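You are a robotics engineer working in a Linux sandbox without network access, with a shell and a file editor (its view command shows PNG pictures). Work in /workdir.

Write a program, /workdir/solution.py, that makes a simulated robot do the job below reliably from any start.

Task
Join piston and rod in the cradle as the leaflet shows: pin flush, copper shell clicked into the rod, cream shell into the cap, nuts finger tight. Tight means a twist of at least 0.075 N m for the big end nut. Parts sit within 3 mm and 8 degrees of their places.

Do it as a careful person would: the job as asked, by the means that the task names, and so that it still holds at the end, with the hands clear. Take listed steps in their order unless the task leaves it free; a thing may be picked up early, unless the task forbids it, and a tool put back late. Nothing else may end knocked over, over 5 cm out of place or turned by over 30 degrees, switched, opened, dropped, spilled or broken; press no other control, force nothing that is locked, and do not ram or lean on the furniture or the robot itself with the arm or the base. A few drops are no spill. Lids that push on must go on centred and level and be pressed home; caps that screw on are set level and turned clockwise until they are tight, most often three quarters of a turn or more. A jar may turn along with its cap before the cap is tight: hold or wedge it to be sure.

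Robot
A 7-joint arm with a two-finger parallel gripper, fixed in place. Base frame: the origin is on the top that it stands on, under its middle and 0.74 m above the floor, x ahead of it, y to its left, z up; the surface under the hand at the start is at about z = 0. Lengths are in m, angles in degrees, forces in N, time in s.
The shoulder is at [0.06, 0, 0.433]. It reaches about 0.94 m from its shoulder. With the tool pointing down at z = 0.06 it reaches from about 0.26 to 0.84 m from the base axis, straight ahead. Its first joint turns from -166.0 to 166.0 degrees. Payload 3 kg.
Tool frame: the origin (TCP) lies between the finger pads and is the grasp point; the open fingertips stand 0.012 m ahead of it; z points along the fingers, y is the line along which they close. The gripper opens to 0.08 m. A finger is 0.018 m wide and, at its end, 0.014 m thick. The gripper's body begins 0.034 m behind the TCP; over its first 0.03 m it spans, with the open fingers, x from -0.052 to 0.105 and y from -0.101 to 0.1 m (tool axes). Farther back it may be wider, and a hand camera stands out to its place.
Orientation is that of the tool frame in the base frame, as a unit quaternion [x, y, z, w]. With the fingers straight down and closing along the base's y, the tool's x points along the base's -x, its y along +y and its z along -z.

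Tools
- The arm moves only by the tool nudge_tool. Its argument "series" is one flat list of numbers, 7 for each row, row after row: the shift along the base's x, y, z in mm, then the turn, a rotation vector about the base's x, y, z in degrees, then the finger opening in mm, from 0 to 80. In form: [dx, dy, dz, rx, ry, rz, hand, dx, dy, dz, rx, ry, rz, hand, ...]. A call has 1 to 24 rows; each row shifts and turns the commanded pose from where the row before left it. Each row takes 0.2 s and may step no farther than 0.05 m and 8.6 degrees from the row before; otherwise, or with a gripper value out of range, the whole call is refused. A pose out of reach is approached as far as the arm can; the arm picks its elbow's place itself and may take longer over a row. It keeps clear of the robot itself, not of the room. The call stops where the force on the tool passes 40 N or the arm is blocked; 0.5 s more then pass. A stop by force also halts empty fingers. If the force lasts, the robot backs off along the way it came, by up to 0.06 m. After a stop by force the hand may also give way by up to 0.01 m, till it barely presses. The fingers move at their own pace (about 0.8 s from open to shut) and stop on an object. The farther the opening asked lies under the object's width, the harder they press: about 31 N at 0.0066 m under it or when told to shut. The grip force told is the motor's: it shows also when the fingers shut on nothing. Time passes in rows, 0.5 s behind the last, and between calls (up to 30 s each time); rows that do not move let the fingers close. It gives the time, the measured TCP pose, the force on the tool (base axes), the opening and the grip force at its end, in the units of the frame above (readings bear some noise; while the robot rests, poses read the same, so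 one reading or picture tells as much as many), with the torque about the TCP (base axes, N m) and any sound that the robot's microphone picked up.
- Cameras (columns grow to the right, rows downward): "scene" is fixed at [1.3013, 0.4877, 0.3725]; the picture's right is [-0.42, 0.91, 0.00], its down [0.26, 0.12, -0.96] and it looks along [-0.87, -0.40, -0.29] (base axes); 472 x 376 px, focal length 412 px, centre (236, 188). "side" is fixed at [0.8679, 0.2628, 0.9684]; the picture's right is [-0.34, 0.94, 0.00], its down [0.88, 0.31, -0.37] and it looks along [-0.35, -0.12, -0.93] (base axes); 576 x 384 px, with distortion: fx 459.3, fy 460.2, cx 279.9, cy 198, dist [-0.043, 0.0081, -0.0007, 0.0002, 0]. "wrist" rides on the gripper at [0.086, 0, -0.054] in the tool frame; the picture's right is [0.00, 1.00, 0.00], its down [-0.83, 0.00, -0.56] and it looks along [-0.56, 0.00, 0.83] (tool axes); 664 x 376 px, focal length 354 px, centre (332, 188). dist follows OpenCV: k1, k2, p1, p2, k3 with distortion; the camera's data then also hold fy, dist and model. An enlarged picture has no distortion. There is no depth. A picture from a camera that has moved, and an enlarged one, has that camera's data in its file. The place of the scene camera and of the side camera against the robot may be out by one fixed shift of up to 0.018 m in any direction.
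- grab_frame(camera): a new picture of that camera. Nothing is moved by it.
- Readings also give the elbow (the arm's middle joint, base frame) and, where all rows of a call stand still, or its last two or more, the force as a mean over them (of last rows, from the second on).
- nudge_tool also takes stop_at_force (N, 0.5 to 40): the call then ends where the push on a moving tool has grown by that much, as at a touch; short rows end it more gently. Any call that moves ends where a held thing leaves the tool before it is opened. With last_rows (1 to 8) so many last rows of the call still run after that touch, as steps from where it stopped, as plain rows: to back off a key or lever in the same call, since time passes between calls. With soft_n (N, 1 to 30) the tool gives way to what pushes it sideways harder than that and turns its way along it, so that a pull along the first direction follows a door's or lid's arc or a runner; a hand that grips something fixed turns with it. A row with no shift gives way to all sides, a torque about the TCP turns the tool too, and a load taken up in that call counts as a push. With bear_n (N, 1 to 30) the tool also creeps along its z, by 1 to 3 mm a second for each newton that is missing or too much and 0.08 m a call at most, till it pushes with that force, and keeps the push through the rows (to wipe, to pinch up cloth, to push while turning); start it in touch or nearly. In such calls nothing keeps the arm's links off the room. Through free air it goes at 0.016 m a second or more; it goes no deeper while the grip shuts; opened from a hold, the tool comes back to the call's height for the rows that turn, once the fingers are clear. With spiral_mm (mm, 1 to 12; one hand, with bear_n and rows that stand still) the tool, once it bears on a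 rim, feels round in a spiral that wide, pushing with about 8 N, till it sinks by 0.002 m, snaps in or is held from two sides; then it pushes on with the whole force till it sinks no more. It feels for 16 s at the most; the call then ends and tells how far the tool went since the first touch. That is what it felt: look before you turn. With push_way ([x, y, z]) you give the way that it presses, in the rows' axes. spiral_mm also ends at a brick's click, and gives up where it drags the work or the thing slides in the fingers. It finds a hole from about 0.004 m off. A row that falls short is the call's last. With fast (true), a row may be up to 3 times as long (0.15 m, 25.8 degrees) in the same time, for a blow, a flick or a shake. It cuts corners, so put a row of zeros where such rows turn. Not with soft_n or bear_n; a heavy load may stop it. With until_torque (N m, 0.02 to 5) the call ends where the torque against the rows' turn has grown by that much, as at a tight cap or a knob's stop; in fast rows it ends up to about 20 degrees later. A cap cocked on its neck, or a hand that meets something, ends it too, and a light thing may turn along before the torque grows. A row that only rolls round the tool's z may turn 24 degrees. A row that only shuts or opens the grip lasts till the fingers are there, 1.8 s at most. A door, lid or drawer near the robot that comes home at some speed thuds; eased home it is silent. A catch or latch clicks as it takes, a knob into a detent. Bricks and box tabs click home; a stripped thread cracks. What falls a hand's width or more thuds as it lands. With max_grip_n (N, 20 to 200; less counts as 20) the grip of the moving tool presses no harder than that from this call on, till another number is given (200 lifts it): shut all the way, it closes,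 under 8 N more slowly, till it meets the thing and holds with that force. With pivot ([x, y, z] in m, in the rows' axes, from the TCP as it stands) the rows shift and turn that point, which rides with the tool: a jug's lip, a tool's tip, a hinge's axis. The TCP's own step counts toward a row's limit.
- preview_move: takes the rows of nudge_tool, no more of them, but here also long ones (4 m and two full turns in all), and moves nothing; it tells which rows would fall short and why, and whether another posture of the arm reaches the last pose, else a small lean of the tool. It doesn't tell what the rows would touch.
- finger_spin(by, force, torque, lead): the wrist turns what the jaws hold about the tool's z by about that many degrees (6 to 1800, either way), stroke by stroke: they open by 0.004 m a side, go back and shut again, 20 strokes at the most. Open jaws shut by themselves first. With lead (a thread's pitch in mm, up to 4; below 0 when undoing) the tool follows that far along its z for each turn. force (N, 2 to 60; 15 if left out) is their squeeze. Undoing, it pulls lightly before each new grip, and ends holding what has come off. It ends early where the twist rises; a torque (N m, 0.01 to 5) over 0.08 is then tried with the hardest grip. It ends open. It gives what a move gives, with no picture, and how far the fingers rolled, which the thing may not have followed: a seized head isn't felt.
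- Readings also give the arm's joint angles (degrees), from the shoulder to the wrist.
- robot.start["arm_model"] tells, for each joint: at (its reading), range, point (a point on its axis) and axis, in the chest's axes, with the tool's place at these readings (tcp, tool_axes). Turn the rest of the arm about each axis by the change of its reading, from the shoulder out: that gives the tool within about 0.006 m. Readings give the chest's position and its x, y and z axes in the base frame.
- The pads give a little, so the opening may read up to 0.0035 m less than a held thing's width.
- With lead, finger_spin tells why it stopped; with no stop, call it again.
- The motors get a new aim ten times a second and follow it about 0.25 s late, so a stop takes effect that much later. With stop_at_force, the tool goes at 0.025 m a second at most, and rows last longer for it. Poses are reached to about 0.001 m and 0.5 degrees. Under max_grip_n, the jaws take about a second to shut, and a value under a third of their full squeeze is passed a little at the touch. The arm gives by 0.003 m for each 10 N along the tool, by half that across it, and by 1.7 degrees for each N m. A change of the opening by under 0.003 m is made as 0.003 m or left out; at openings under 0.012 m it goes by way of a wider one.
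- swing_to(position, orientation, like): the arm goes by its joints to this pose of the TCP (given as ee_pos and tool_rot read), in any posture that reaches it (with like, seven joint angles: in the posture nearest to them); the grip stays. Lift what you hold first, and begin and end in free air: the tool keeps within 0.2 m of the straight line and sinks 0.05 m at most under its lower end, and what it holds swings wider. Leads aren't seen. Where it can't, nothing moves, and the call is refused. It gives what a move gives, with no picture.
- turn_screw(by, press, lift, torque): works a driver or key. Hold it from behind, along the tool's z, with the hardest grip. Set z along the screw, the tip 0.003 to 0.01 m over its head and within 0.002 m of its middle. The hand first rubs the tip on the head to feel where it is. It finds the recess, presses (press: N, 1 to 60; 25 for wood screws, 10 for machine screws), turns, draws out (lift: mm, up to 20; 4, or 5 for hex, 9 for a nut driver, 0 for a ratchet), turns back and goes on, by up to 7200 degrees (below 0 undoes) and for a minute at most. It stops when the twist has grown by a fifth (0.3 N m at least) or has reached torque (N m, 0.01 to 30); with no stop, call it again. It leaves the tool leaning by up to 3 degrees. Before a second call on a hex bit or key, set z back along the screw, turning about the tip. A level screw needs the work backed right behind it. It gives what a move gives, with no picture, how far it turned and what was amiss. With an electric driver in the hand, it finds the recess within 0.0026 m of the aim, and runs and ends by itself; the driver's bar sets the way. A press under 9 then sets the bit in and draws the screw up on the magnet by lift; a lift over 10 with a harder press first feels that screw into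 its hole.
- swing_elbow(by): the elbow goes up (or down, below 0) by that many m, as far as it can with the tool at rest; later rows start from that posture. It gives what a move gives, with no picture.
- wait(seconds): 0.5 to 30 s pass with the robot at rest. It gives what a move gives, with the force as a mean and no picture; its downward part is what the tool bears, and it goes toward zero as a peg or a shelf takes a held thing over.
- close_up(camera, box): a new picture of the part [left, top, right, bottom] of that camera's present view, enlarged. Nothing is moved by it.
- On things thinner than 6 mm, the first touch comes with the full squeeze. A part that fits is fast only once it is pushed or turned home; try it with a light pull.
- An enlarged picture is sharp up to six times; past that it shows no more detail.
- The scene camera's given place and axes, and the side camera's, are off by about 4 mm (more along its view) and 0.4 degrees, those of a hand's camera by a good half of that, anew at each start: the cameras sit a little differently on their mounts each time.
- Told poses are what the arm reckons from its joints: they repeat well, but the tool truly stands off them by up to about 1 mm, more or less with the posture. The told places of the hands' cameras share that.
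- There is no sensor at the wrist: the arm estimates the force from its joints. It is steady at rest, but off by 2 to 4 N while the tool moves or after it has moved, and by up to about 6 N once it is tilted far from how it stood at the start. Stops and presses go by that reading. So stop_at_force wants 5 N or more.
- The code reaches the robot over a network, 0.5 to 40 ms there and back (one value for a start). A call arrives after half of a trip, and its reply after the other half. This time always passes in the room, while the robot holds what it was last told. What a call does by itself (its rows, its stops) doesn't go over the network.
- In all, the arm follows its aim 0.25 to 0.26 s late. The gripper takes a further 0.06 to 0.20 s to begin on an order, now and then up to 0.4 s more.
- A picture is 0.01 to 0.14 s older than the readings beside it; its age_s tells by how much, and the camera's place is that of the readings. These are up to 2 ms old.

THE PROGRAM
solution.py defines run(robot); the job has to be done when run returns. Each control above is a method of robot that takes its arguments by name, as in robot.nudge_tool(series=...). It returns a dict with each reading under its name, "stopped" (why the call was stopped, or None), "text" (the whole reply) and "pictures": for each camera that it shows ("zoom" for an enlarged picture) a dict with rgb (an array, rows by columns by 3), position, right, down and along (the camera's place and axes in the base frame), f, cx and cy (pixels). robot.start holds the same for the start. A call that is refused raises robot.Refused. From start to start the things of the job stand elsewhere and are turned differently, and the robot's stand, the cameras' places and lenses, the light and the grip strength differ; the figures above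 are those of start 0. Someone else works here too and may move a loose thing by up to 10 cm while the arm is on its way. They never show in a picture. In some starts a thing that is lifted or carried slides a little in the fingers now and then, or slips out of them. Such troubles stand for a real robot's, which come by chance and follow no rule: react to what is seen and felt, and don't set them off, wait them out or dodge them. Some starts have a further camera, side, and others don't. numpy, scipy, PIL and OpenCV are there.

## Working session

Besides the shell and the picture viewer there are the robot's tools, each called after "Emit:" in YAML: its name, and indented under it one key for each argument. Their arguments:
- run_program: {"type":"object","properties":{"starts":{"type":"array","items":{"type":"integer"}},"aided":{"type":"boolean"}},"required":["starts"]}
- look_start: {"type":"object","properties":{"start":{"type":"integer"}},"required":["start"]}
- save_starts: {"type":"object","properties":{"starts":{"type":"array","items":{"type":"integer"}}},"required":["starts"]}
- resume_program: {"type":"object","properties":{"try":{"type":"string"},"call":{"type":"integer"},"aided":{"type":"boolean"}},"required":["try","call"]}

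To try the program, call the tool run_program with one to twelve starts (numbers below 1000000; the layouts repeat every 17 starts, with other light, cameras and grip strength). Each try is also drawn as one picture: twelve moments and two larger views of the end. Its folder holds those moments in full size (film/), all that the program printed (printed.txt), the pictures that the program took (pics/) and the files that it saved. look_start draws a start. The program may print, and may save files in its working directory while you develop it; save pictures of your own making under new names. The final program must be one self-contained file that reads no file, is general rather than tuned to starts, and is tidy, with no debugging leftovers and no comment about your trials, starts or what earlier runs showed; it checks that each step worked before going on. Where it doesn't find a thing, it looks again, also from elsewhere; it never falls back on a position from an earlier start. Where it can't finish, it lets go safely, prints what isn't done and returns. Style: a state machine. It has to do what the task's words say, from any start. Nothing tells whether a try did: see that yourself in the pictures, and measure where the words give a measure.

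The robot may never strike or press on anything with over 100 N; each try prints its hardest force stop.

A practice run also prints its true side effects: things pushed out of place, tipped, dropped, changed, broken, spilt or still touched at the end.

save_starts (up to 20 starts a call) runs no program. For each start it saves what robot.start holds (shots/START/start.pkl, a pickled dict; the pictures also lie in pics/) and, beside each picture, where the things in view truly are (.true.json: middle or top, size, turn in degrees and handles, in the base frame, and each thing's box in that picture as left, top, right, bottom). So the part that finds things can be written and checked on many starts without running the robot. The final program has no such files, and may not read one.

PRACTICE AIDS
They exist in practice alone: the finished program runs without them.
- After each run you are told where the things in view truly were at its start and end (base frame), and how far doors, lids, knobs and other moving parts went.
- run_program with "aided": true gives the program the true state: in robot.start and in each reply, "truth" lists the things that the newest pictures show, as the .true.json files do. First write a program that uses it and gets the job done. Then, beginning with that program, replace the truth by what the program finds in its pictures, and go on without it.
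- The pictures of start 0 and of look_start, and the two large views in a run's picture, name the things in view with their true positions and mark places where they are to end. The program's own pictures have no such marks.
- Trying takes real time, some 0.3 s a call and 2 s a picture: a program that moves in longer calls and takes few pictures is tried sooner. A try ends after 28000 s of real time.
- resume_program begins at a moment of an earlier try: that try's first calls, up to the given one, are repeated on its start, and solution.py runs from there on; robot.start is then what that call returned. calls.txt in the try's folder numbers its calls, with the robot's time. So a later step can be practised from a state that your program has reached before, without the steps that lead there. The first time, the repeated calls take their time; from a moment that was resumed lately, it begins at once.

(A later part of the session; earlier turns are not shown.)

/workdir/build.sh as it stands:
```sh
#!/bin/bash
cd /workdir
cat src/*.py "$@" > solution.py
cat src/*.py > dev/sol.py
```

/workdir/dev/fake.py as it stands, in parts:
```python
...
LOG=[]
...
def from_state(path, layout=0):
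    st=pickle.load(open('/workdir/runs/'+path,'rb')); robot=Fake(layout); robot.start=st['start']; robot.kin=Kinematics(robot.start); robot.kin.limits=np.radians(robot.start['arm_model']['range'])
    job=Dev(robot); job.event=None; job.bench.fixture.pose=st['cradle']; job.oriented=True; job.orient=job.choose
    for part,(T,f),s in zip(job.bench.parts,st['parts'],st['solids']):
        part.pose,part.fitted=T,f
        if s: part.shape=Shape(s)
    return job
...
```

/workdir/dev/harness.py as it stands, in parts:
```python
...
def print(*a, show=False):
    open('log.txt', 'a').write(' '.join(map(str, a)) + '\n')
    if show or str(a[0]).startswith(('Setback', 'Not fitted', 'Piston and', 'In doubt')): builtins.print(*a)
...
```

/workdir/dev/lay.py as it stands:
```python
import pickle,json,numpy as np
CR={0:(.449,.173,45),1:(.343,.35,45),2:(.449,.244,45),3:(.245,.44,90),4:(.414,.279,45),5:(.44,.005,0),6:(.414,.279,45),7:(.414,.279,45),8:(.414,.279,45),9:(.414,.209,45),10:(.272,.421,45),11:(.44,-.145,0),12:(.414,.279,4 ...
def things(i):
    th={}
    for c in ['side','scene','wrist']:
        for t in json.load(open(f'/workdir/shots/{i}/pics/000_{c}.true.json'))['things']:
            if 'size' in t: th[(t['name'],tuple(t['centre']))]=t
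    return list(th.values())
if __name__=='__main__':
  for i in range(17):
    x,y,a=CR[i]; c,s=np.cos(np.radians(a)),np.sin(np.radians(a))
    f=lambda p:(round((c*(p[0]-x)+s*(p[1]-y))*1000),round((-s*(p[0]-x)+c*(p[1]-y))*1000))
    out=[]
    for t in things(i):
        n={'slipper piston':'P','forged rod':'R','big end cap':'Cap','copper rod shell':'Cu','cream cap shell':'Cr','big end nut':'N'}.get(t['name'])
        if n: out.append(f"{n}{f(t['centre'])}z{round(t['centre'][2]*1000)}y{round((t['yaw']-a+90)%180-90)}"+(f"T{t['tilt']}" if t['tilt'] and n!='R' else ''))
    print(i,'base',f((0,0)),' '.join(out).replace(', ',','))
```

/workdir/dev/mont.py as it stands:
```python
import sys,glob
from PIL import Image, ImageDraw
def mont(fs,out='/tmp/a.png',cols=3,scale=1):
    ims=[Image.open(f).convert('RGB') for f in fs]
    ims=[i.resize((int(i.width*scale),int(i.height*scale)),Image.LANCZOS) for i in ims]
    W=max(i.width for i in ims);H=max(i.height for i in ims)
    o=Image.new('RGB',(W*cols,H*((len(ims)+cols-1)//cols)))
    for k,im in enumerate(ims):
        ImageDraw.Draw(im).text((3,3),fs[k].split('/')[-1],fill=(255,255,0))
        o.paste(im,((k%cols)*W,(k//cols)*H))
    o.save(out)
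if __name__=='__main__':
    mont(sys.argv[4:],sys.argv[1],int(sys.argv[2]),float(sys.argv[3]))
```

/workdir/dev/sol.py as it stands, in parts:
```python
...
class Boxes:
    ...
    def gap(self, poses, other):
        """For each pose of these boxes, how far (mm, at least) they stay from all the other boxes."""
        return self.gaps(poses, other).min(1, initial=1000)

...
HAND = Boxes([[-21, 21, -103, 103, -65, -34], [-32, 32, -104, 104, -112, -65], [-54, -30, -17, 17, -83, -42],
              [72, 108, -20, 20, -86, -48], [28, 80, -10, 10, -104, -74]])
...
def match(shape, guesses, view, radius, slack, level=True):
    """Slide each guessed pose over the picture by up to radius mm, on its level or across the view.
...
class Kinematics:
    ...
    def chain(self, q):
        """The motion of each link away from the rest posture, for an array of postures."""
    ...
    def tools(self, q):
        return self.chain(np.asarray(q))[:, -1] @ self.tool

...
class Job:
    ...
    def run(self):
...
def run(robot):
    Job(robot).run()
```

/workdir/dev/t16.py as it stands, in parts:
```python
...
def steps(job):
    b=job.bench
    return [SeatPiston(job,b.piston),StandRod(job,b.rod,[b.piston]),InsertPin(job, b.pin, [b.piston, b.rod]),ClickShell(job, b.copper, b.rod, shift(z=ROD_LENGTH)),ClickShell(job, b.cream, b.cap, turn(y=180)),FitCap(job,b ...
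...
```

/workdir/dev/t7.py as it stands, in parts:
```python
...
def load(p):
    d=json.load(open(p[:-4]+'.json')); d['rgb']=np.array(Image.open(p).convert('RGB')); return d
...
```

```bash
cd /workdir && cat src/b_models.py; python3 - <<'E'
import glob,re,collections,numpy as np
d=collections.defaultdict(list)
for f in glob.glob('runs/02[6-9]_*/log.txt'):
    for l in open(f):
        m=re.match(r'  measure ([a-z ]+) \[.*?\] ([\d.]+)/(\d+)',l)
        if m: d[m[1].split()[-1]].append((float(m[2]),int(m[3]),f.split('/')[1]))
for k,v in d.items():
    print(k,len(v),'agree',sorted(v)[:8]); print('   evid',sorted(v,key=lambda x:x[1])[:8])
E
grep -h "left the tool" runs/02[5-9]_*/log.txt | cut -c1-90
```

```text
# ------------------------------------------------------------------------------------ models
# The cradle's frame has its origin on the table under the cup, x along the board and y toward
# the post. A part's frame has x along its bore and z upward, as the part sits in the cradle.

BORE = turn(*[120 / np.sqrt(3)] * 3)            # lays a solid of revolution along x
BOARD_TOP, PLATE_TOP, CUP_FLOOR = 12.0, 24.0, 45.8
PIN_HEIGHT, ROD_LENGTH, STUD_Y, STUD_TOP = 25.6, 104.8, 29.5, 134.2
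CAP_HEIGHT, CAP_BACK, NUT_HEIGHT, PITCH, PIN_LENGTH = 19.6, 29.3, 13.4, 1.25, 54.0
ROD_LEAN = 7.0
PISTON_SEAT = shift(z=CUP_FLOOR)
ROD_SEAT = shift(z=CUP_FLOOR + PIN_HEIGHT) @ turn(x=-ROD_LEAN)

CRADLE = Shape([
    loft([[(x, y, z) for x, y in rounded_square(half, 7)] for half, z in [(80, 12), (80, 23.2), (79, 24.2)]]),
    block(-55, 55, -75, -60.8, 24.2, 24.3),
    lathe([(37.8, 45), (37.8, 53.9), (32.9, 53.9), (32, 52), (32, CUP_FLOOR)]),
    block(-11.8, 11.8, 56, 73.6, 24.2, 160.3),
    put(ROD_SEAT, block(-16.9, 16.9, 37.3, 48.3, 83.3, 99)),
    *[put(ROD_SEAT, prism([(s * 10.5, 37.3), (s * 10.5, 31), (s * 12.5, 28.6), (s * 15, 28.6), (s * 16.9, 31),
                           (s * 16.9, 37.3)], 83.3, 99)) for s in (1, -1)]])
PISTON = Shape([
    lathe([(30.8, 0.5), (30.8, 11.6)]),
    *twice(arc(27.9, 31, 11.6, 47.1, 46, 134, 11),
           put(shift(z=PIN_HEIGHT) @ BORE, tube(8.2, 12.45, 11.3, 26.3)),
           block(18, 20.9, 11, 22, 11.6, 35.6), block(18, 20.9, -22, -11, 11.6, 35.6))])
ROD = Shape([
    put(BORE, tube(8.7, 12.3, -9.85, 9.85)),
    put(BORE, prism([(-8.5, 9), (8.5, 9), (14.45, 81), (-14.45, 81)], -6.5, 6.5)),
    put(shift(z=ROD_LENGTH) @ BORE, arc(21.65, 27.6, -10, 10, 180, 360)),
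    *twice(block(-10, 10, 21.8, 36.5, 87.3, ROD_LENGTH),
           put(shift(y=STUD_Y), lathe([(3.7, ROD_LENGTH), (3.7, STUD_TOP - 1), (2.7, STUD_TOP)], n=16)))])
PIN = Shape([put(BORE, tube(4.3, 7.9, -26.8, 26.8))])
SHELL = Shape([put(BORE, arc(19.5, 21.5, -9.82, 9.82, 180, 360))])
CAP_SECTIONS = [(37.4, 0, CAP_HEIGHT), (21.65, 0, CAP_HEIGHT), (21.2, 4.4, CAP_HEIGHT), (19.4, 9.6, CAP_HEIGHT),
                (17.2, 13.1, 21.6), (14.7, 15.9, 23.4), (11.95, 18.05, 24.9), (11.9, 18.1, 29.3), (8.1, 20.1, 29.3),
                (4.1, 21.3, 29.3)]              # y, and the lowest and highest z there
CAP = Shape([
    loft([[(-10, y, low), (10, y, low), (10, y, high), (-10, y, high)]
          for y, low, high in [*CAP_SECTIONS, (0, 21.65, 29.3), *np.array(CAP_SECTIONS[::-1]) * [-1, 1, 1]]]),
    *twice(loft([[(4.6 * np.cos(a), max(STUD_Y + 4.6 * np.sin(a), inner), z) for a in np.arange(16) * np.pi / 8]
                 for inner, z in [(27.6, 0), (0, CAP_HEIGHT)]]))])
NUT = Shape([lathe([(7.5, -5.7), (7.5, 5.7)], n=6), tube(4.3, 6.3, -NUT_HEIGHT / 2, NUT_HEIGHT / 2, 24)])

# The furniture of the job in the cradle's frame. The leaflet is allowed any place behind the board.
LEVEL = Boxes([[-1000, 1000, -1000, 1000, -100, 0]])
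TABLE = Boxes([[-600, 600, -235, 420, -100, 0]])
BOARD = Boxes([[-310, 310, -170, 130, 0, BOARD_TOP]])
RAILS = Boxes([[-310, -296, -160, 120, 12, 25], [296, 310, -160, 120, 12, 25]])
CHOCKS = Boxes([[215, 245, -4, 3, 12, 17], [215, 245, 17, 24, 12, 17]])
FIXTURE = (Boxes([[-80, 80, -80, 80, 12, 24.5], [-12, 12, 56, 74, 24, 161]])
           + sum((Boxes([[-38, 38, -16, 16, 24, 54]]).at(turn(z=a)) for a in (0, 45, 90, 135)), Boxes())
           + Boxes([[-17, 17, 37.3, 49, 83, 100], [-17, -10.5, 28, 38, 83, 100],
                    [10.5, 17, 28, 38, 83, 100]]).at(ROD_SEAT))
BOLTS = Boxes([[x - 7, x + 7, y - 7, y + 7, 24, 30] for x in (-69, 69) for y in (-69, 69)])
LINES = Boxes([[-55, 55, -75, -61, 24, 27], [-310, 310, -170, -169, 0, 14], [-310, 310, 129, 130, 0, 14]])
CLUTTER = Boxes([[-500, 500, -250, 150, 0, 90]])       # where parts that are not yet found may stand
LEAFLET = Boxes([[-330, 330, 0, 330, -150, 0]]).at(shift(y=152) @ turn(x=54))

# The robot's stand and column in the base frame, and the hand in the tool's frame.
STAND = Boxes([[-210, 152, -132, 217, 68, 102], [-80, 130, -70, 70, 100, 520], [-200, -120, 150, 230, 100, 1200]])
HAND = Boxes([[-21, 21, -103, 103, -65, -34], [-32, 32, -104, 104, -112, -65], [-54, -30, -17, 17, -83, -42],
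              [72, 108, -20, 20, -86, -48], [28, 80, -10, 10, -104, -74]])
WRIST = sum((Boxes([[-47, 47, -33, 33, -290, -110]]).at(turn(z=a)) for a in (0, 90)),
            Boxes([[-42, 42, -95, 108, -152, -110]]))
MOUNT = shift(85.7, 0, -54.8) @ turn(y=-34.24) @ turn(z=90)


def fingers(opening):
    """The boxes of both fingers at an opening in mm."""
    parts = [(6.3, 14.2, 8, 11.9), (8.1, 14.2, 8, 10.6), (8.9, 14.2, -5.5, 8.9), (10.5, 19, -14, -5.5),
             (10.5, 25, -34, -14)]
    finger = Boxes([[-half, half, opening / 2, opening / 2 + thick, z0, z1] for half, thick, z0, z1 in parts])
    return finger + finger.at(turn(z=180))


def fingertips(opening):
    """The shape of both fingertips, which tells where the camera sits on its mount."""
    side = [(8.8, -5.5), (8.8, 8.6), (7.9, 10.5), (6, 11.8), (-6, 11.8), (-7.9, 10.5), (-8.8, 8.6), (-8.8, -5.5)]
    return Shape(twice(*[loft([[(x, opening / 2 + y, z) for x, z in side] for y in ends])
                         for ends in [(0, 9.3), (9.3, 14.2)]]))
piston 64 agree [(0.7, 186, '027_start102'), (0.71, 200, '029_start314'), (0.73, 201, '027_start102'), (0.73, 201, '029_start308'), (0.73, 206, '028_start208'), (0.73, 208, '028_start208'), (0.73, 221, '027_start116'), (0.74, 223, '027_start117')]
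   evid [(0.75, 172, '027_start105'), (0.77, 179, '027_start105'), (0.7, 186, '027_start102'), (0.76, 191, '029_start307'), (0.71, 200, '029_start314'), (0.73, 201, '029_start308'), (0.73, 201, '027_start102'), (0.75, 202, '028_start217')]
rod 64 agree [(0.74, 289, '028_start216'), (0.75, 299, '026_start7'), (0.76, 295, '027_start112'), (0.76, 302, '029_start307'), (0.76, 304, '027_start117'), (0.76, 305, '026_start7'), (0.77, 307, '027_start102'), (0.77, 310, '026_start11')]
   evid [(0.74, 289, '028_start216'), (0.76, 295, '027_start112'), (0.75, 299, '026_start7'), (0.76, 302, '029_start307'), (0.76, 304, '027_start117'), (0.76, 305, '026_start7'), (0.78, 307, '028_start216'), (0.77, 307, '027_start102')]
cap 175 agree [(0.66, 180, '026_start8'), (0.7, 202, '028_start216'), (0.7, 222, '026_start11'), (0.72, 235, '029_start308'), (0.73, 220, '029_start314'), (0.73, 235, '029_start318'), (0.73, 237, '029_start318'), (0.74, 239, '028_start216')]
   evid [(0.66, 180, '026_start8'), (0.7, 202, '028_start216'), (0.76, 207, '029_start308'), (0.78, 218, '026_start2'), (0.73, 220, '029_start314'), (0.7, 222, '026_start11'), (0.77, 222, '027_start102'), (0.77, 223, '029_start308')]
pin 55 agree [(0.64, 185, '028_start216'), (0.67, 207, '027_start116'), (0.68, 213, '026_start8'), (0.69, 214, '027_start102'), (0.71, 234, '028_start212'), (0.71, 236, '029_start314'), (0.72, 236, '029_start320'), (0.73, 242, '027_start111')]
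   evid [(0.64, 185, '028_start216'), (0.67, 207, '027_start116'), (0.68, 213, '026_start8'), (0.69, 214, '027_start102'), (0.71, 234, '028_start212'), (0.71, 236, '029_start314'), (0.72, 236, '029_start320'), (0.73, 242, '027_start111')]
shell 188 agree [(0.36, 6, '029_start318'), (0.37, 17, '028_start216'), (0.37, 19, '029_start311'), (0.38, 23, '026_start2'), (0.39, 40, '027_start116'), (0.43, 68, '028_start212'), (0.43, 76, '026_start11'), (0.44, 80, '029_start318')]
   evid [(0.36, 6, '029_start318'), (0.37, 17, '028_start216'), (0.37, 19, '029_start311'), (0.38, 23, '026_start2'), (0.39, 40, '027_start116'), (0.43, 68, '028_start212'), (0.43, 76, '026_start11'), (0.44, 80, '029_start318')]
nut 168 agree [(0.55, 95, '029_start320'), (0.55, 100, '029_start320'), (0.59, 112, '029_start320'), (0.59, 146, '029_start320'), (0.66, 200, '028_start209'), (0.68, 146, '029_start320'), (0.72, 256, '027_start102'), (0.75, 273, '028_start208')]
   evid [(0.55, 95, '029_start320'), (0.55, 100, '029_start320'), (0.59, 112, '029_start320'), (0.59, 146, '029_start320'), (0.68, 146, '029_start320'), (0.66, 200, '028_start209'), (0.78, 222, '028_start212'), (0.72, 256, '027_start102')]
 #250 swing_to   [ 602.5 -178.5  287.9] F [1.4, -0.3, -0.6] T [-0.01, 0.2, 0.0] o0.0/27.9 
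 #628 swing_to   [532.4 393.9 249.8] F [-0.9, 0.8, -0.5] T [-0.06, -0.19, -0.04] o0.0/29.8
 #219 swing_to   [ 612.9 -182.6  142.3] F [2.1, -1.1, 1.9] T [0.14, 0.24, 0.08] o0.0/27.9 
 #200 swing_to   [433.    7.3 122.4] F [-0.6, 1.9, 0.0] T [-0.11, -0.1, -0.01] o0.0/29.1 [
 #324 swing_to   [525.2 402.5 118.2] F [-0.4, 2.5, 0.1] T [-0.14, -0.05, -0.06] o0.0/29.7 
 #459 swing_to   [494.3  68.1  88.1] F [-1.3, 1.0, 0.2] T [-0.09, -0.13, -0.24] o17.8/0.1 
 #240 nudge_tool [ 0.51  0.22 42.65 -0.17 -0.08  0.08] g0  [541.5 366.6  67.7] F [-1.3, 1.
 #339 nudge_tool [ 0.6   6.64 41.11 -0.12  0.04  0.04] g0  [545.9 283.9  72.5] F [0.2, 1.5
 #133 nudge_tool [-0.1  -5.74 41.79  0.24  0.1  -0.06] g0  [218.1 302.   86.1] F [-1.3, -1
 #252 nudge_tool [-0.35  0.38 42.34 -0.2   0.05  0.04] g0  [603.2 273.1  67.6] F [1.1, -2.
 #379 swing_to   [502.2 452.5  96. ] F [-0.3, -0.2, -0.9] T [0.23, 0.11, 0.07] o20.7/0.1 [
 #379 swing_to   [ 576.  -114.9   89.8] F [0.0, -0.3, -0.1] T [0.08, 0.05, 0.03] o25.5/0.1
 #540 swing_to   [458.2  -2.1 253.2] F [0.3, 0.6, 0.3] T [-0.07, 0.02, 0.29] o0.0/25.0 [3,
 #275 nudge_tool [ 0.09 -0.04 42.37  0.26 -0.04  0.08] g0  [599.4 231.   68.2] F [2.6, -0.
 #372 swing_to   [384.7  53.9  65.6] F [1.1, -2.1, -1.5] T [0.27, 0.14, -0.02] o13.6/0.1 [
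 #351 swing_to   [441.4 483.6  90.1] F [-0.1, -0.4, 0.2] T [0.06, 0.02, 0.09] o0.0/34.7 [3
 #132 nudge_tool [ 0.36 -5.81 41.52 -0.31 -0.02  0.05] g0  [283.6  50.9  85.5] F [-1.0, 2.
 #244 swing_to   [ 267.8 -138.4   97.7] F [-1.6, 1.2, -0.5] T [-0.01, -0.29, 0.11] o0.0/33
 #401 swing_to   [460.   22.2 218.7] F [0.4, 1.6, -1.9] T [0.01, 0.15, 0.11] o0.0/33.2 [4,
 #534 nudge_tool [-1.89  1.55 42.26  0.21 -0.04  0.18] g0  [610.8  67.4  79.4] F [-0.9, 0.
 #418 nudge_tool [ 2.93 -2.5  41.78 -0.02  0.02  0.19] g0  [395.9 297.6 224.1] F [-1.7, 1.
 #128 swing_to   [282.7 234.5  82.4] F [0.5, -1.3, -0.5] T [0.14, 0.01, -0.06] o0.0/28.4 [
 #214 nudge_tool [ 1.36  1.58 41.88 -0.01  0.18  0.09] g0  [308.6 104.2  68.6] F [-1.5, -1
 #655 swing_to   [574.1 255.7 199.8] F [-0.2, -0.8, 7.2] T [-0.02, -0.13, -0.01] o0.0/31.7
```

```bash
cd /workdir && sed -n '459,474p;480,496p' runs/029_start311/calls.txt | cut -c1-260; grep -c "refused" runs/02[6-9]_*/log.txt | grep -v ":0"; grep -h "^plan" runs/02[6-9]_*/log.txt | python3 -c "
import sys,re
for l in sys.stdin:
    a=[list(map(float,x.replace('.',' ').split())) for x in re.findall(r'\[([^\]]*)\]',l)[-2:]]
    if min(a[0][5],a[1][5])<8: print(l.strip()[:170])
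"
```

```text
459 632.3 s nudge_tool
460 635.3 s nudge_tool
461 636.7 s nudge_tool
462 637.9 s nudge_tool
463 638.8 s swing_to
464 642.0 s nudge_tool
465 642.9 s nudge_tool
466 643.8 s nudge_tool
467 644.8 s nudge_tool
468 649.1 s nudge_tool
469 651.5 s swing_to
470 653.2 s swing_to
471 655.0 s swing_to
472 655.1 s close_up
473 660.8 s swing_to
474 660.8 s close_up
480 673.2 s nudge_tool
481 674.7 s nudge_tool
482 675.8 s nudge_tool
483 676.6 s nudge_tool
484 677.7 s swing_to
485 678.8 s swing_to
486 682.0 s nudge_tool
487 682.9 s nudge_tool
488 684.1 s nudge_tool
489 684.8 s nudge_tool
490 688.9 s nudge_tool
491 691.5 s swing_to
492 693.4 s swing_to
493 695.1 s swing_to
494 695.2 s close_up
495 699.6 s swing_to
496 702.1 s swing_to
runs/029_start311/log.txt:3
plan LayDown copper shell cost 10.9 w43 skew (0, 0, 0) tilt -18 > 52 [ 16.  55.   4.  94. 138. -27. -87.] [-10.  56.   2.  90.  38.  75.  27.]
plan LayDown copper shell cost 13.3 w43 skew (0, 0, 0) tilt -18 > 57 [ 16.  54.   4.  95. 139. -28. -87.] [-14.  50.   3. 105.  63.  64.  28.]
plan LayDown copper shell cost 16.2 w43 skew (0, 0, 0) tilt -18 > 52 [ 16.  55.   4.  94. 138. -27. -87.] [ 10.  67.  -1.  68. -15.  95. -15.]
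plan LayDown copper shell cost 18.9 w43 skew (0, 0, 0) tilt -18 > 57 [ 16.  54.   4.  95. 139. -28. -87.] [-10.  43.   1. 119.  99.  52.  20.]
```

```bash
cd /workdir && R=runs/029_start307; sed -n '176,188p' $R/calls.txt | cut -c1-200; python3 dev/mont.py /tmp/m.png 2 1 $R/ov_0172.jpg $R/ov_0175.jpg $R/ov_0178.jpg $R/ov_0189.jpg; python3 - <<'E'
import pickle,numpy as np
st=pickle.load(open('/workdir/runs/029_start311/state_472.pkl','rb'))
print(st['start']['arm_model']['range'])
E
```

```text
176 259.8 s swing_to
177 260.8 s nudge_tool
178 260.8 s close_up
179 261.6 s nudge_tool
180 262.3 s nudge_tool
181 265.2 s nudge_tool
182 266.4 s nudge_tool
183 267.7 s nudge_tool
184 268.8 s nudge_tool
185 269.5 s nudge_tool
186 270.5 s nudge_tool
187 274.8 s nudge_tool
188 276.5 s swing_to
[[-164.0, 164.0], [-99.0, 99.0], [-164.0, 164.0], [6.0, 174.0], [-164.0, 164.0], [-33.0, 179.0], [-209.0, 119.0]]
```

View /tmp/m.png

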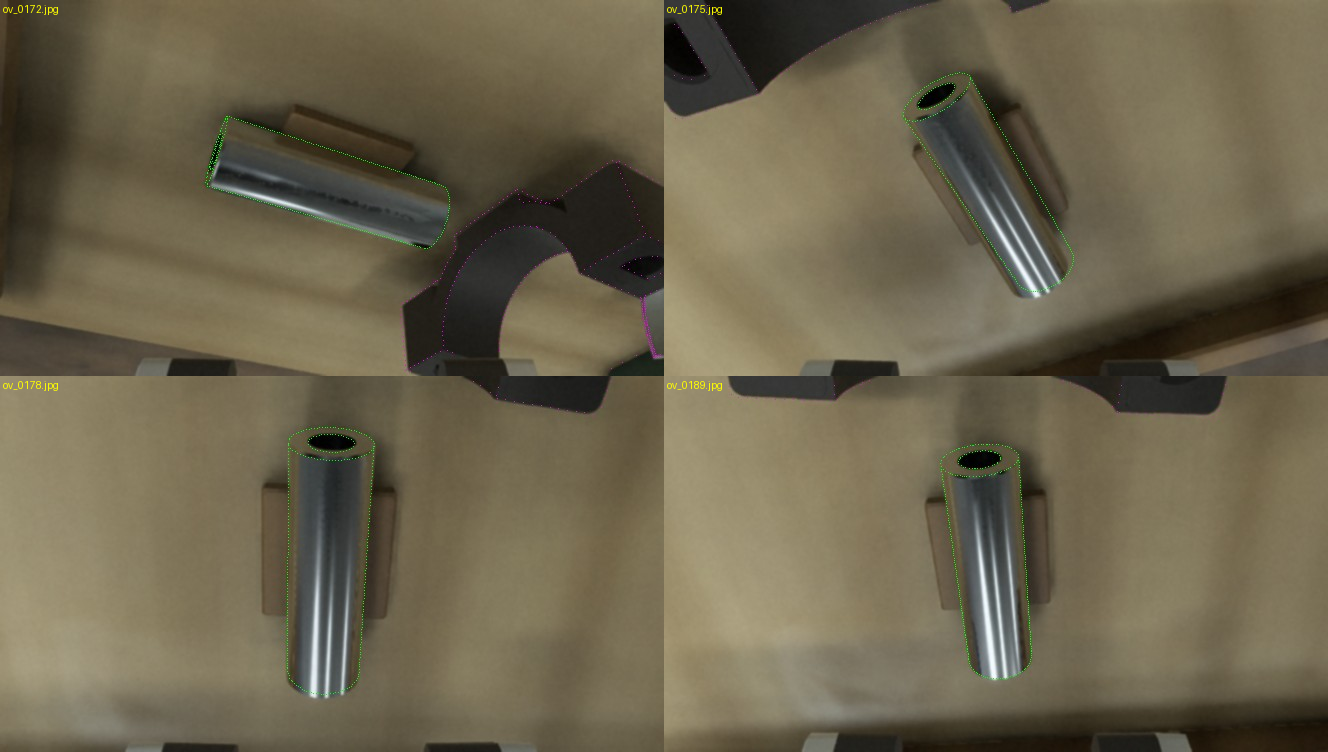

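```bash
cd /workdir && cat dev/fake.py; cat dev/drops.py; cat dev/ed.py; cat src/a_geometry.py | head -120
```

```text
"""kinematics-only stand-in. usage: fake.py 3 4:7 ... (layout:seed moves a part / drops one)"""
import sys, pickle, time, traceback; sys.path.insert(0,'/workdir/dev')
import sol
from sol import *
import lay
np.set_printoptions(precision=2, suppress=True, linewidth=200)
class Refused(Exception): pass
class Fake:
    Refused=Refused
    def __init__(s,i):
        s.start=pickle.load(open(f'/workdir/shots/{i}/start.pkl','rb')); s.kin=Kinematics(s.start); s.q=np.radians(s.start['joint angles'])
        s.kin.limits=np.radians(s.start['arm_model']['range'])
        s.aim=s.kin.tools([s.q])[0]; s.open=80; s.width=0; s.swings=0; s.spun=0
    def reply(s,stopped=None,text=''):
        T=s.kin.tools([s.q])[0]
        return {'ee_pos':T[:3,3],'tool_rot':Rotation.from_matrix(T[:3,:3]).as_quat(),'joint angles':np.degrees(s.q),'opening':max(s.open,s.width)*MM,'force':[0,0,0],'text':text,'stopped':stopped}
    def nudge_tool(s,series,**o):
        for r in np.reshape(series,(-1,7)):
            s.aim=pose(s.aim[:3,3]+r[:3]*MM,(turn(*r[3:6])@s.aim)[:3,:3]); s.open=r[6]
            if r[6]>s.width: s.width=0
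        q,ok=s.kin.solve(s.aim,s.q,ease=0.0); s.q=q[0]
        return s.reply(None if ok[0] else 'out of reach', 'heard: snap' if o.get('stop_at_force')==5 else '')
    def swing_to(s,position,orientation,like):
        s.aim=pose(position,Rotation.from_quat(orientation).as_matrix()); s.q=s.kin.solve(s.aim,np.radians(like),ease=0)[0][0]; s.swings+=1
        return s.reply()
    def finger_spin(s,by,**o):
        s.width=0; s.open=21; return s.reply('the twist at the wrist rose to the torque asked for')
class Pic:
    def __init__(s,arm): s.pose=s.nominal=arm.pose@arm.mount; s.eye=s.pose[:3,3]; s.tool=arm.pose
Arm.picture=lambda s,*a:Pic(s)
Arm.mosaic=lambda s:Pic(s)
Sight.track=lambda s,part,v,strays,*a,**k:Fit(200,.9,strays[0] if part.engaged and 'nut' in part.name else part.pose)
def measure(s,part):
    v=[s.look_at(part)]; v.append(s.look_at(part,v)); return v
Sight.measure=measure
_pick=Hand.pick
def pick(s,part,plan):
    g=s.arm.set_grip
    def sg(o,**k):
        if o==0: s.arm.robot.width=plan.grasp.width
        g(o,**k)
    s.arm.set_grip=sg
    try: _pick(s,part,plan)
    finally: del s.arm.set_grip
Hand.pick=pick
def from_truth(job, things):
    b = job.bench; nuts = list(b.nuts)
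    names = {'slipper piston': b.piston, 'forged rod': b.rod, 'big end cap': b.cap, 'copper rod shell': b.copper, 'cream cap shell': b.cream, 'bright piston pin': b.pin}
    h = job.sight.heading(b.cradle)
    for t in things:
        p = (nuts.pop() if nuts else None) if t['name'] == 'big end nut' else names.get(t['name'])
        if not p: continue
        R = turn(z=t['yaw']) @ p.rests[0]
        if p is b.rod: R = turn(z=h + (t['yaw'] - h - 83 + 90) % 180 - 90) @ ON_FACE
        if p is b.pin: R = turn(z=h)
        p.pose = pose(t['centre']) @ R @ pose(-p.shape.middle)
    if b.pin.pose is None: b.pin.pose=b.cradle@shift(230,10,20)
def real_layout(job,i):
    """poses as measured in a real run of this layout, if there is one"""
    try: st=pickle.load(open(f'/workdir/dev/layout{i}.pkl','rb'))
    except FileNotFoundError: return False
    job.bench.fixture.pose=st[0]
    for p,T in zip(job.bench.parts,st[1]): p.pose=T
    return True
def displace(job,part,rng,drop):
    b=job.bench; old=part.pose
    for _ in range(500):
        d=rng.uniform(-1,1,2)*(0.25 if drop else 0.1)
        if np.linalg.norm(d)>(0.25 if drop else 0.1): continue
        R=old[:3,:3]
        if drop: R=(turn(z=rng.uniform(0,360))@part.rests[rng.integers(len(part.rests))])[:3,:3]
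        mid=apply(old,part.shape.middle)+[*d,0]
        T=b.rested(part.shape,pose(mid,R)@pose(-part.shape.middle))
        g=b.ground(apply(T,part.shape.hull)); c=apply(inverse(b.cradle),mid)/MM
        if np.ptp(g)<1e-6 and part.shape.boxes.gap(T,b.things(part))[0]>2 and -215<c[1]<140 and abs(c[0])<420 and np.hypot(mid[0]-.06,mid[1])<0.8 and np.hypot(mid[0],mid[1])>0.28:
            part.pose=T; return f"{'drop' if drop else 'move'} {part.name} {c.round()} up{T[2,:3].round(1)}"
    return 'none'
LOG=[]
class Dev(Job):
    def choose(s):
        if s.event and s.undone() and s.undone()[0].part is s.event[0]:
            LOG.append(displace(s,*s.event)); s.event=None
        s.t=time.time(); return super().choose()
    def fetch(s):
        p=s.plan; LOG.append(f"{type(s.task).__name__[:3]}:{s.task.part.name[:3]} c{p.cost:.1f}"+(' skew' if np.any(p.grasp.skew) else '')+(f" {time.time()-s.t:.0f}s" if time.time()-s.t>6 else ''))
        if s.stop and s.stop(s): raise StopIteration
        return super().fetch()
    def recover(s):
        if s.rounds['setbacks']>=4: return s.leave
        return super().recover()
    stop=None
sol.print=lambda *a: LOG.append('\n  !! '+a[0]) if str(a[0]).startswith(('Setback','Not fitted')) else None
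def make(arg):
    i,_,seed=arg.partition(':'); i=int(i)
    job=Dev(Fake(i)); b=job.bench; job.event=None
    if not real_layout(job,i):
        x,y,a=lay.CR[i]; b.fixture.pose=pose([x,y,0])@turn(z=a); from_truth(job,lay.things(i))
    job.oriented=True; job.orient=job.choose
    if seed:
        rng=np.random.default_rng([i,int(seed)]); job.event=(b.parts[int(seed)%8],rng,int(seed)>=100)
    return job
def why(job, tools, opening, touched, without=()):
    b = job.bench
    obs = dict(table=TABLE.at(b.cradle), board=BOARD.at(b.cradle), stand=STAND, **{n: B.at(b.cradle) for n, B in dict(rails=RAILS, chocks=CHOCKS, fixture=FIXTURE, bolts=BOLTS, leaflet=LEAFLET).items()}, **{p.name: p.shape.boxes.at(p.pose) for p in b.known(*without)})
    for T in tools:
        out = [(bn, n, round(float(g), 1)) for bn, body in dict(hand=HAND, wrist=WRIST, fingers=fingers(opening)).items() for n, B in obs.items()
               if (g := body.gap(T, B)[0]) < 2.5 and not (bn == 'fingers' and (n in [p.name for p in touched] or n in ('table', 'board') and g > -1.5))]
        q,c=job.arm.kinematics.postures(T, b.obstacles(*without))
        print('   ', out, np.degrees(q[0]).round(), c)
def from_state(path, layout=0):
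    st=pickle.load(open('/workdir/runs/'+path,'rb')); robot=Fake(layout); robot.start=st['start']; robot.kin=Kinematics(robot.start); robot.kin.limits=np.radians(robot.start['arm_model']['range'])
    job=Dev(robot); job.event=None; job.bench.fixture.pose=st['cradle']; job.oriented=True; job.orient=job.choose
    for part,(T,f),s in zip(job.bench.parts,st['parts'],st['solids']):
        part.pose,part.fitted=T,f
        if s: part.shape=Shape(s)
    return job
if __name__=='__main__':
    for arg in sys.argv[1:]:
        LOG.clear(); t=time.time(); job=make(arg)
        try: job.run()
        except Exception: LOG.append(traceback.format_exc())
        print(arg,'OK' if not job.undone() else 'FAIL',f'{time.time()-t:.0f}s swings {job.arm.robot.swings} |',' | '.join(LOG),flush=True)
"""usage: drops.py part_step n seed0 : drop the part of that step near its way, plan until the step is done"""
from fake import *
def advance(job,k):
    for st in job.steps[:k]:
        if isinstance(st,ClickShell) and not st.host.fitted and not st.seats(): st.host.pose=job.bench.rested(st.host.shape,pose(st.host.middle)@UPSIDE_DOWN@pose(-st.host.shape.middle))
        st.part.pose=st.seats()[0]; st.finish()
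def drop(job,part,rng):
    b=job.bench; old=part.middle
    for _ in range(2000):
        mid=old+rng.uniform(0,0.8)*(b.cradle[:3,3]-old)+[*rng.normal(0,0.05,2),0]
        R=(turn(z=rng.uniform(0,360))@part.rests[rng.integers(len(part.rests))])[:3,:3]
        T=b.rested(part.shape,pose(mid,R)@pose(-part.shape.middle))
        g=b.ground(apply(T,part.shape.hull)); c=apply(inverse(b.cradle),mid)/MM
        if np.ptp(g)<1e-6 and part.shape.boxes.gap(moved(T,EZ*0.002),b.things(part))[0]>0.5 and -225<c[1]<145:
            part.pose=T; return f"drop {part.name} {c[:2].round()} up{T[2,:3].round(1)}"
def case(k,seed):
    rng=np.random.default_rng([k,seed]); i=int(rng.integers(17)); job=make(str(i)); advance(job,k)
    if k>1: job.precautions=[]
    return job,f'{k}:{seed} L{i} '+drop(job,job.steps[k].part,rng)
if __name__=='__main__':
  for k in map(int,sys.argv[1].split(',')):
    bad=0
    for seed in range(int(sys.argv[3]),int(sys.argv[3])+int(sys.argv[2])):
        LOG.clear(); job,text=case(k,seed); job.steps=job.steps[:k+1]; job.review=job.leave=lambda:None
        if k==1: job.precautions=[]
        job.PATIENCE=5
        try: job.run()
        except Exception: LOG.append(traceback.format_exc())
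        ok=not job.undone(); bad+=not ok
        if not ok or '!!' in ''.join(LOG): print(text,'OK' if ok else 'FAIL',' | '.join(dict.fromkeys(LOG)).replace('\n',''),flush=True)
    print('step',k,'failed',bad,'of',sys.argv[2],flush=True)
def sub(path, old, new, n=1):
    s=open(path).read()
    assert s.count(old)>=1, (path, old)
    open(path,'w').write(s.replace(old,new,n))
def between(path, a, b, new):
    s=open(path).read()
    i=s.index(a); j=s.index(b,i+1) if b else len(s)
    open(path,'w').write(s[:i]+new+s[j:])
"""Join a piston and its connecting rod in the cradle, as the leaflet shows.

The parts are found and measured by fitting their outlines to pictures of the hand camera.
A state machine then fetches, fits and checks them one after the other.
Poses are 4 x 4 matrices in m; the dimensions of the parts and of the hand are written in mm.
"""
from collections import Counter
from contextlib import contextmanager, suppress
from dataclasses import dataclass, replace
from functools import cache
from itertools import islice, product

import cv2
import numpy as np
from scipy.spatial import ConvexHull
from scipy.spatial.transform import Rotation

MM = 1e-3
EX, EY, EZ = np.eye(3)


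# ---------------------------------------------------------------------------------- geometry

def pose(p=(0, 0, 0), R=np.eye(3)):
    T = np.eye(4)
    T[:3, :3], T[:3, 3] = R, p
    return T


def shift(x=0.0, y=0.0, z=0.0):
    """A shift given in mm."""
    return pose(np.array([x, y, z]) * MM)


def turn(x=0.0, y=0.0, z=0.0):
    """A turn given as a rotation vector in degrees."""
    return pose(R=Rotation.from_rotvec([x, y, z], degrees=True).as_matrix())


def twist(v):
    """The pose of a small shift (m) and turn (rad)."""
    return pose(v[:3], Rotation.from_rotvec(v[3:]).as_matrix())


def inverse(T):
    return pose(-T[:3, :3].T @ T[:3, 3], T[:3, :3].T)


def apply(T, X):
    return np.asarray(X) @ T[:3, :3].T + T[:3, 3]


def moved(T, by):
    return pose(T[:3, 3] + by, T[:3, :3])


def unit(v):
    return v / np.linalg.norm(v, axis=-1, keepdims=True)


def angle(a, b):
    return np.degrees(np.arccos(np.clip(unit(a) @ unit(b), -1, 1)))


def apart(A, B):
    """How far two poses differ, in mm and in degrees."""
    rotation = Rotation.from_matrix(A[:3, :3].T @ B[:3, :3])
    return np.linalg.norm(A[:3, 3] - B[:3, 3]) / MM, np.degrees(rotation.magnitude())


def aligning(a, b):
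    """The smallest turn that takes the direction a to b."""
    return pose(R=Rotation.align_vectors([b], [a])[0].as_matrix())


class Boxes:
    """Oriented boxes that stand in for things in collision tests."""

    def __init__(self, spans=()):
        spans = np.reshape(spans, (-1, 3, 2)) * MM
        self.half = (spans[..., 1] - spans[..., 0]) / 2
        self.frames = np.reshape([pose(c) for c in spans.mean(2)], (-1, 4, 4))

    @classmethod
    def of(cls, frames, half):
        boxes = cls()
        boxes.frames, boxes.half = frames, half
        return boxes

    def at(self, T):
        return Boxes.of(T @ self.frames, self.half)

    def grown(self, by):
        return Boxes.of(self.frames, self.half + by * MM)

    def __add__(self, other):
        return Boxes.of(np.concatenate([self.frames, other.frames]), np.concatenate([self.half, other.half]))

    def gap(self, poses, other):
        """For each pose of these boxes, how far (mm, at least) they stay from all the other boxes."""
        return self.gaps(poses, other).min(1, initial=1000)

    def gaps(self, poses, other):
        """For each pose of these boxes, how far they stay from each of the other boxes."""
        poses = np.reshape(poses, (-1, 1, 4, 4))
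        if len(poses) > 200:
            return np.vstack([self.gaps(half, other) for half in np.array_split(poses, 2)])
        frames = poses @ self.frames
        back = other.frames[:, :3, :3].transpose(0, 2, 1)
        R = back @ frames[:, :, None, :3, :3]
        t = (back @ (frames[:, :, None, :3, 3] - other.frames[:, :3, 3])[..., None])[..., 0]
        a, b = np.broadcast_to(self.half[:, None], t.shape), np.broadcast_to(other.half, t.shape)
        gaps = (np.abs(t) - b - (np.abs(R) @ a[..., None])[..., 0]).max(-1)
        near = gaps < 0.04
        R, t, a, b = R[near], t[near], a[near], b[near]
        own = R.transpose(0, 2, 1)
        axes = np.concatenate([own] + [np.cross(own, e) for e in np.eye(3)], 1)
        length = np.linalg.norm(axes, axis=2)
        reach = np.abs(axes @ R) @ a[..., None] + np.abs(axes) @ b[..., None]
        along = (np.abs(axes @ t[..., None]) - reach)[..., 0] / np.maximum(length, 1e-3)
```

```bash
cd /workdir && ./build.sh && cd dev && cat > t40.py <<'E'
from fake import *
job=from_state('029_start311/state_472.pkl',5)
r=job.arm.robot; sw=r.swing_to
def swing(position,orientation,like):
    q0=r.q.copy(); out=sw(position,orientation,like); T=r.kin.tools(np.linspace(q0,r.q,30)); z=T[:,2,3]
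    links=r.kin.chain(np.linspace(q0,r.q,30)); hand=np.linalg.inv(links[:,4])@links[:,6]@r.kin.tool
    print(np.degrees(r.q).round(), (T[-1,:3,3]*1000).round(),'sink',round((min(z[0],z[-1])-z.min())*1000),'self',HAND.gap(hand,r.kin.forearm).min().round(), job.hand.part and 'held')
    return out
r.swing_to=swing
job.steps=job.steps[:4]; job.precautions=[]; job.review=lambda:None
job.run(); print(LOG)
E
python3 t40.py
```

```text
[  5.  18.   2. 134.  -1.  28.   8.] [573.  66. 200.] sink 0 self 29.0 None
[  5.  42.   1. 117.  -2.  22.   7.] [633.  58.  80.] sink 0 self 33.0 None
[  1.  43.   4. 112.   0.  32. -76.] [632.  56.  77.] sink 0 self 21.0 None
[  -2.   45.    6.  106.    3.   43. -159.] [629.  56.  80.] sink 0 self 21.0 None
[   4.   46.    6.  104.   48.   19. -135.] [722. 106. 115.] sink 0 self 23.0 None
[   9.   47.    6.  102.   93.   -5. -111.] [719.  72. 128.] sink 0 self 27.0 None
[ 15.  48.   6.  99. 138. -30. -86.] [593.  82. 114.] sink 0 self 31.0 None
[ 16.  55.   4.  94. 138. -27. -87.] [605.  72.  67.] sink 0 self 31.0 None
[  2.  53.   3.  93.  88.  25. -30.] [769.  70. 104.] sink 0 self 31.0 held
[-10.  50.   2.  94.  38.  78.  29.] [620.  34. 126.] sink 0 self 27.0 held
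[-10.  56.   2.  90.  38.  75.  27.] [620.  34.  76.] sink 0 self 38.0 held
[-12.  55.   1.  87.  36.  80.  29.] [636.   7. 110.] sink 0 self 40.0 None
[  1.  47.   0. 102.   8.  46.  15.] [644.  26.  74.] sink 1 self 23.0 None
[ -0.  45.   2. 106.  10.  43. -68.] [635.  28.  77.] sink 0 self 21.0 None
[  -2.   43.    3.  110.   13.   39. -150.] [625.  30.  80.] sink 0 self 21.0 None
[  -2.   43.    3.  110.   13.   39. -150.] [625.  30.  80.] sink 0 self 21.0 None
[  1.  42.   1. 114.   7.  30. -64.] [627.  27.  77.] sink 0 self 21.0 None
[  3.  41.  -0. 118.   0.  21.  23.] [630.  31.  79.] sink 0 self 21.0 None
[ 17.  43. -11. 119.  23.  20. -42.] [620.  34.  67.] sink 0 self 27.0 None
[  7.  17.  -3. 139.   2.  21. -56.] [563.  38. 196.] sink 0 self 23.0 held
[ -2. -10.   6. 159. -20.  23. -69.] [472.  20. 280.] sink 0 self 23.0 held
[ -2.  -0.   6. 159. -20.  23. -69.] [440.  22. 211.] sink 0 self 23.0 held
[  3.  -3.  -0. 160.   2.  23. -79.] [441.  21. 225.] sink 0 self 22.0 None
[  3. -13.  -0. 160.   2.  23. -79.] [471.  23. 295.] sink 0 self 22.0 None
[  1. -13.   1. 152.   0.  23.   2.] [528.  19. 351.] sink 0 self 22.0 None
[ -1. -13.   3. 145.  -2.  23.  83.] [578.  13. 414.] sink 0 self 22.0 None
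[ -1.  -3.   3. 160.  -2.  23.  83.] [441.   9. 225.] sink 0 self 22.0 None
['Lay:cop c10.9', 'Cli:cop c2.3']
```

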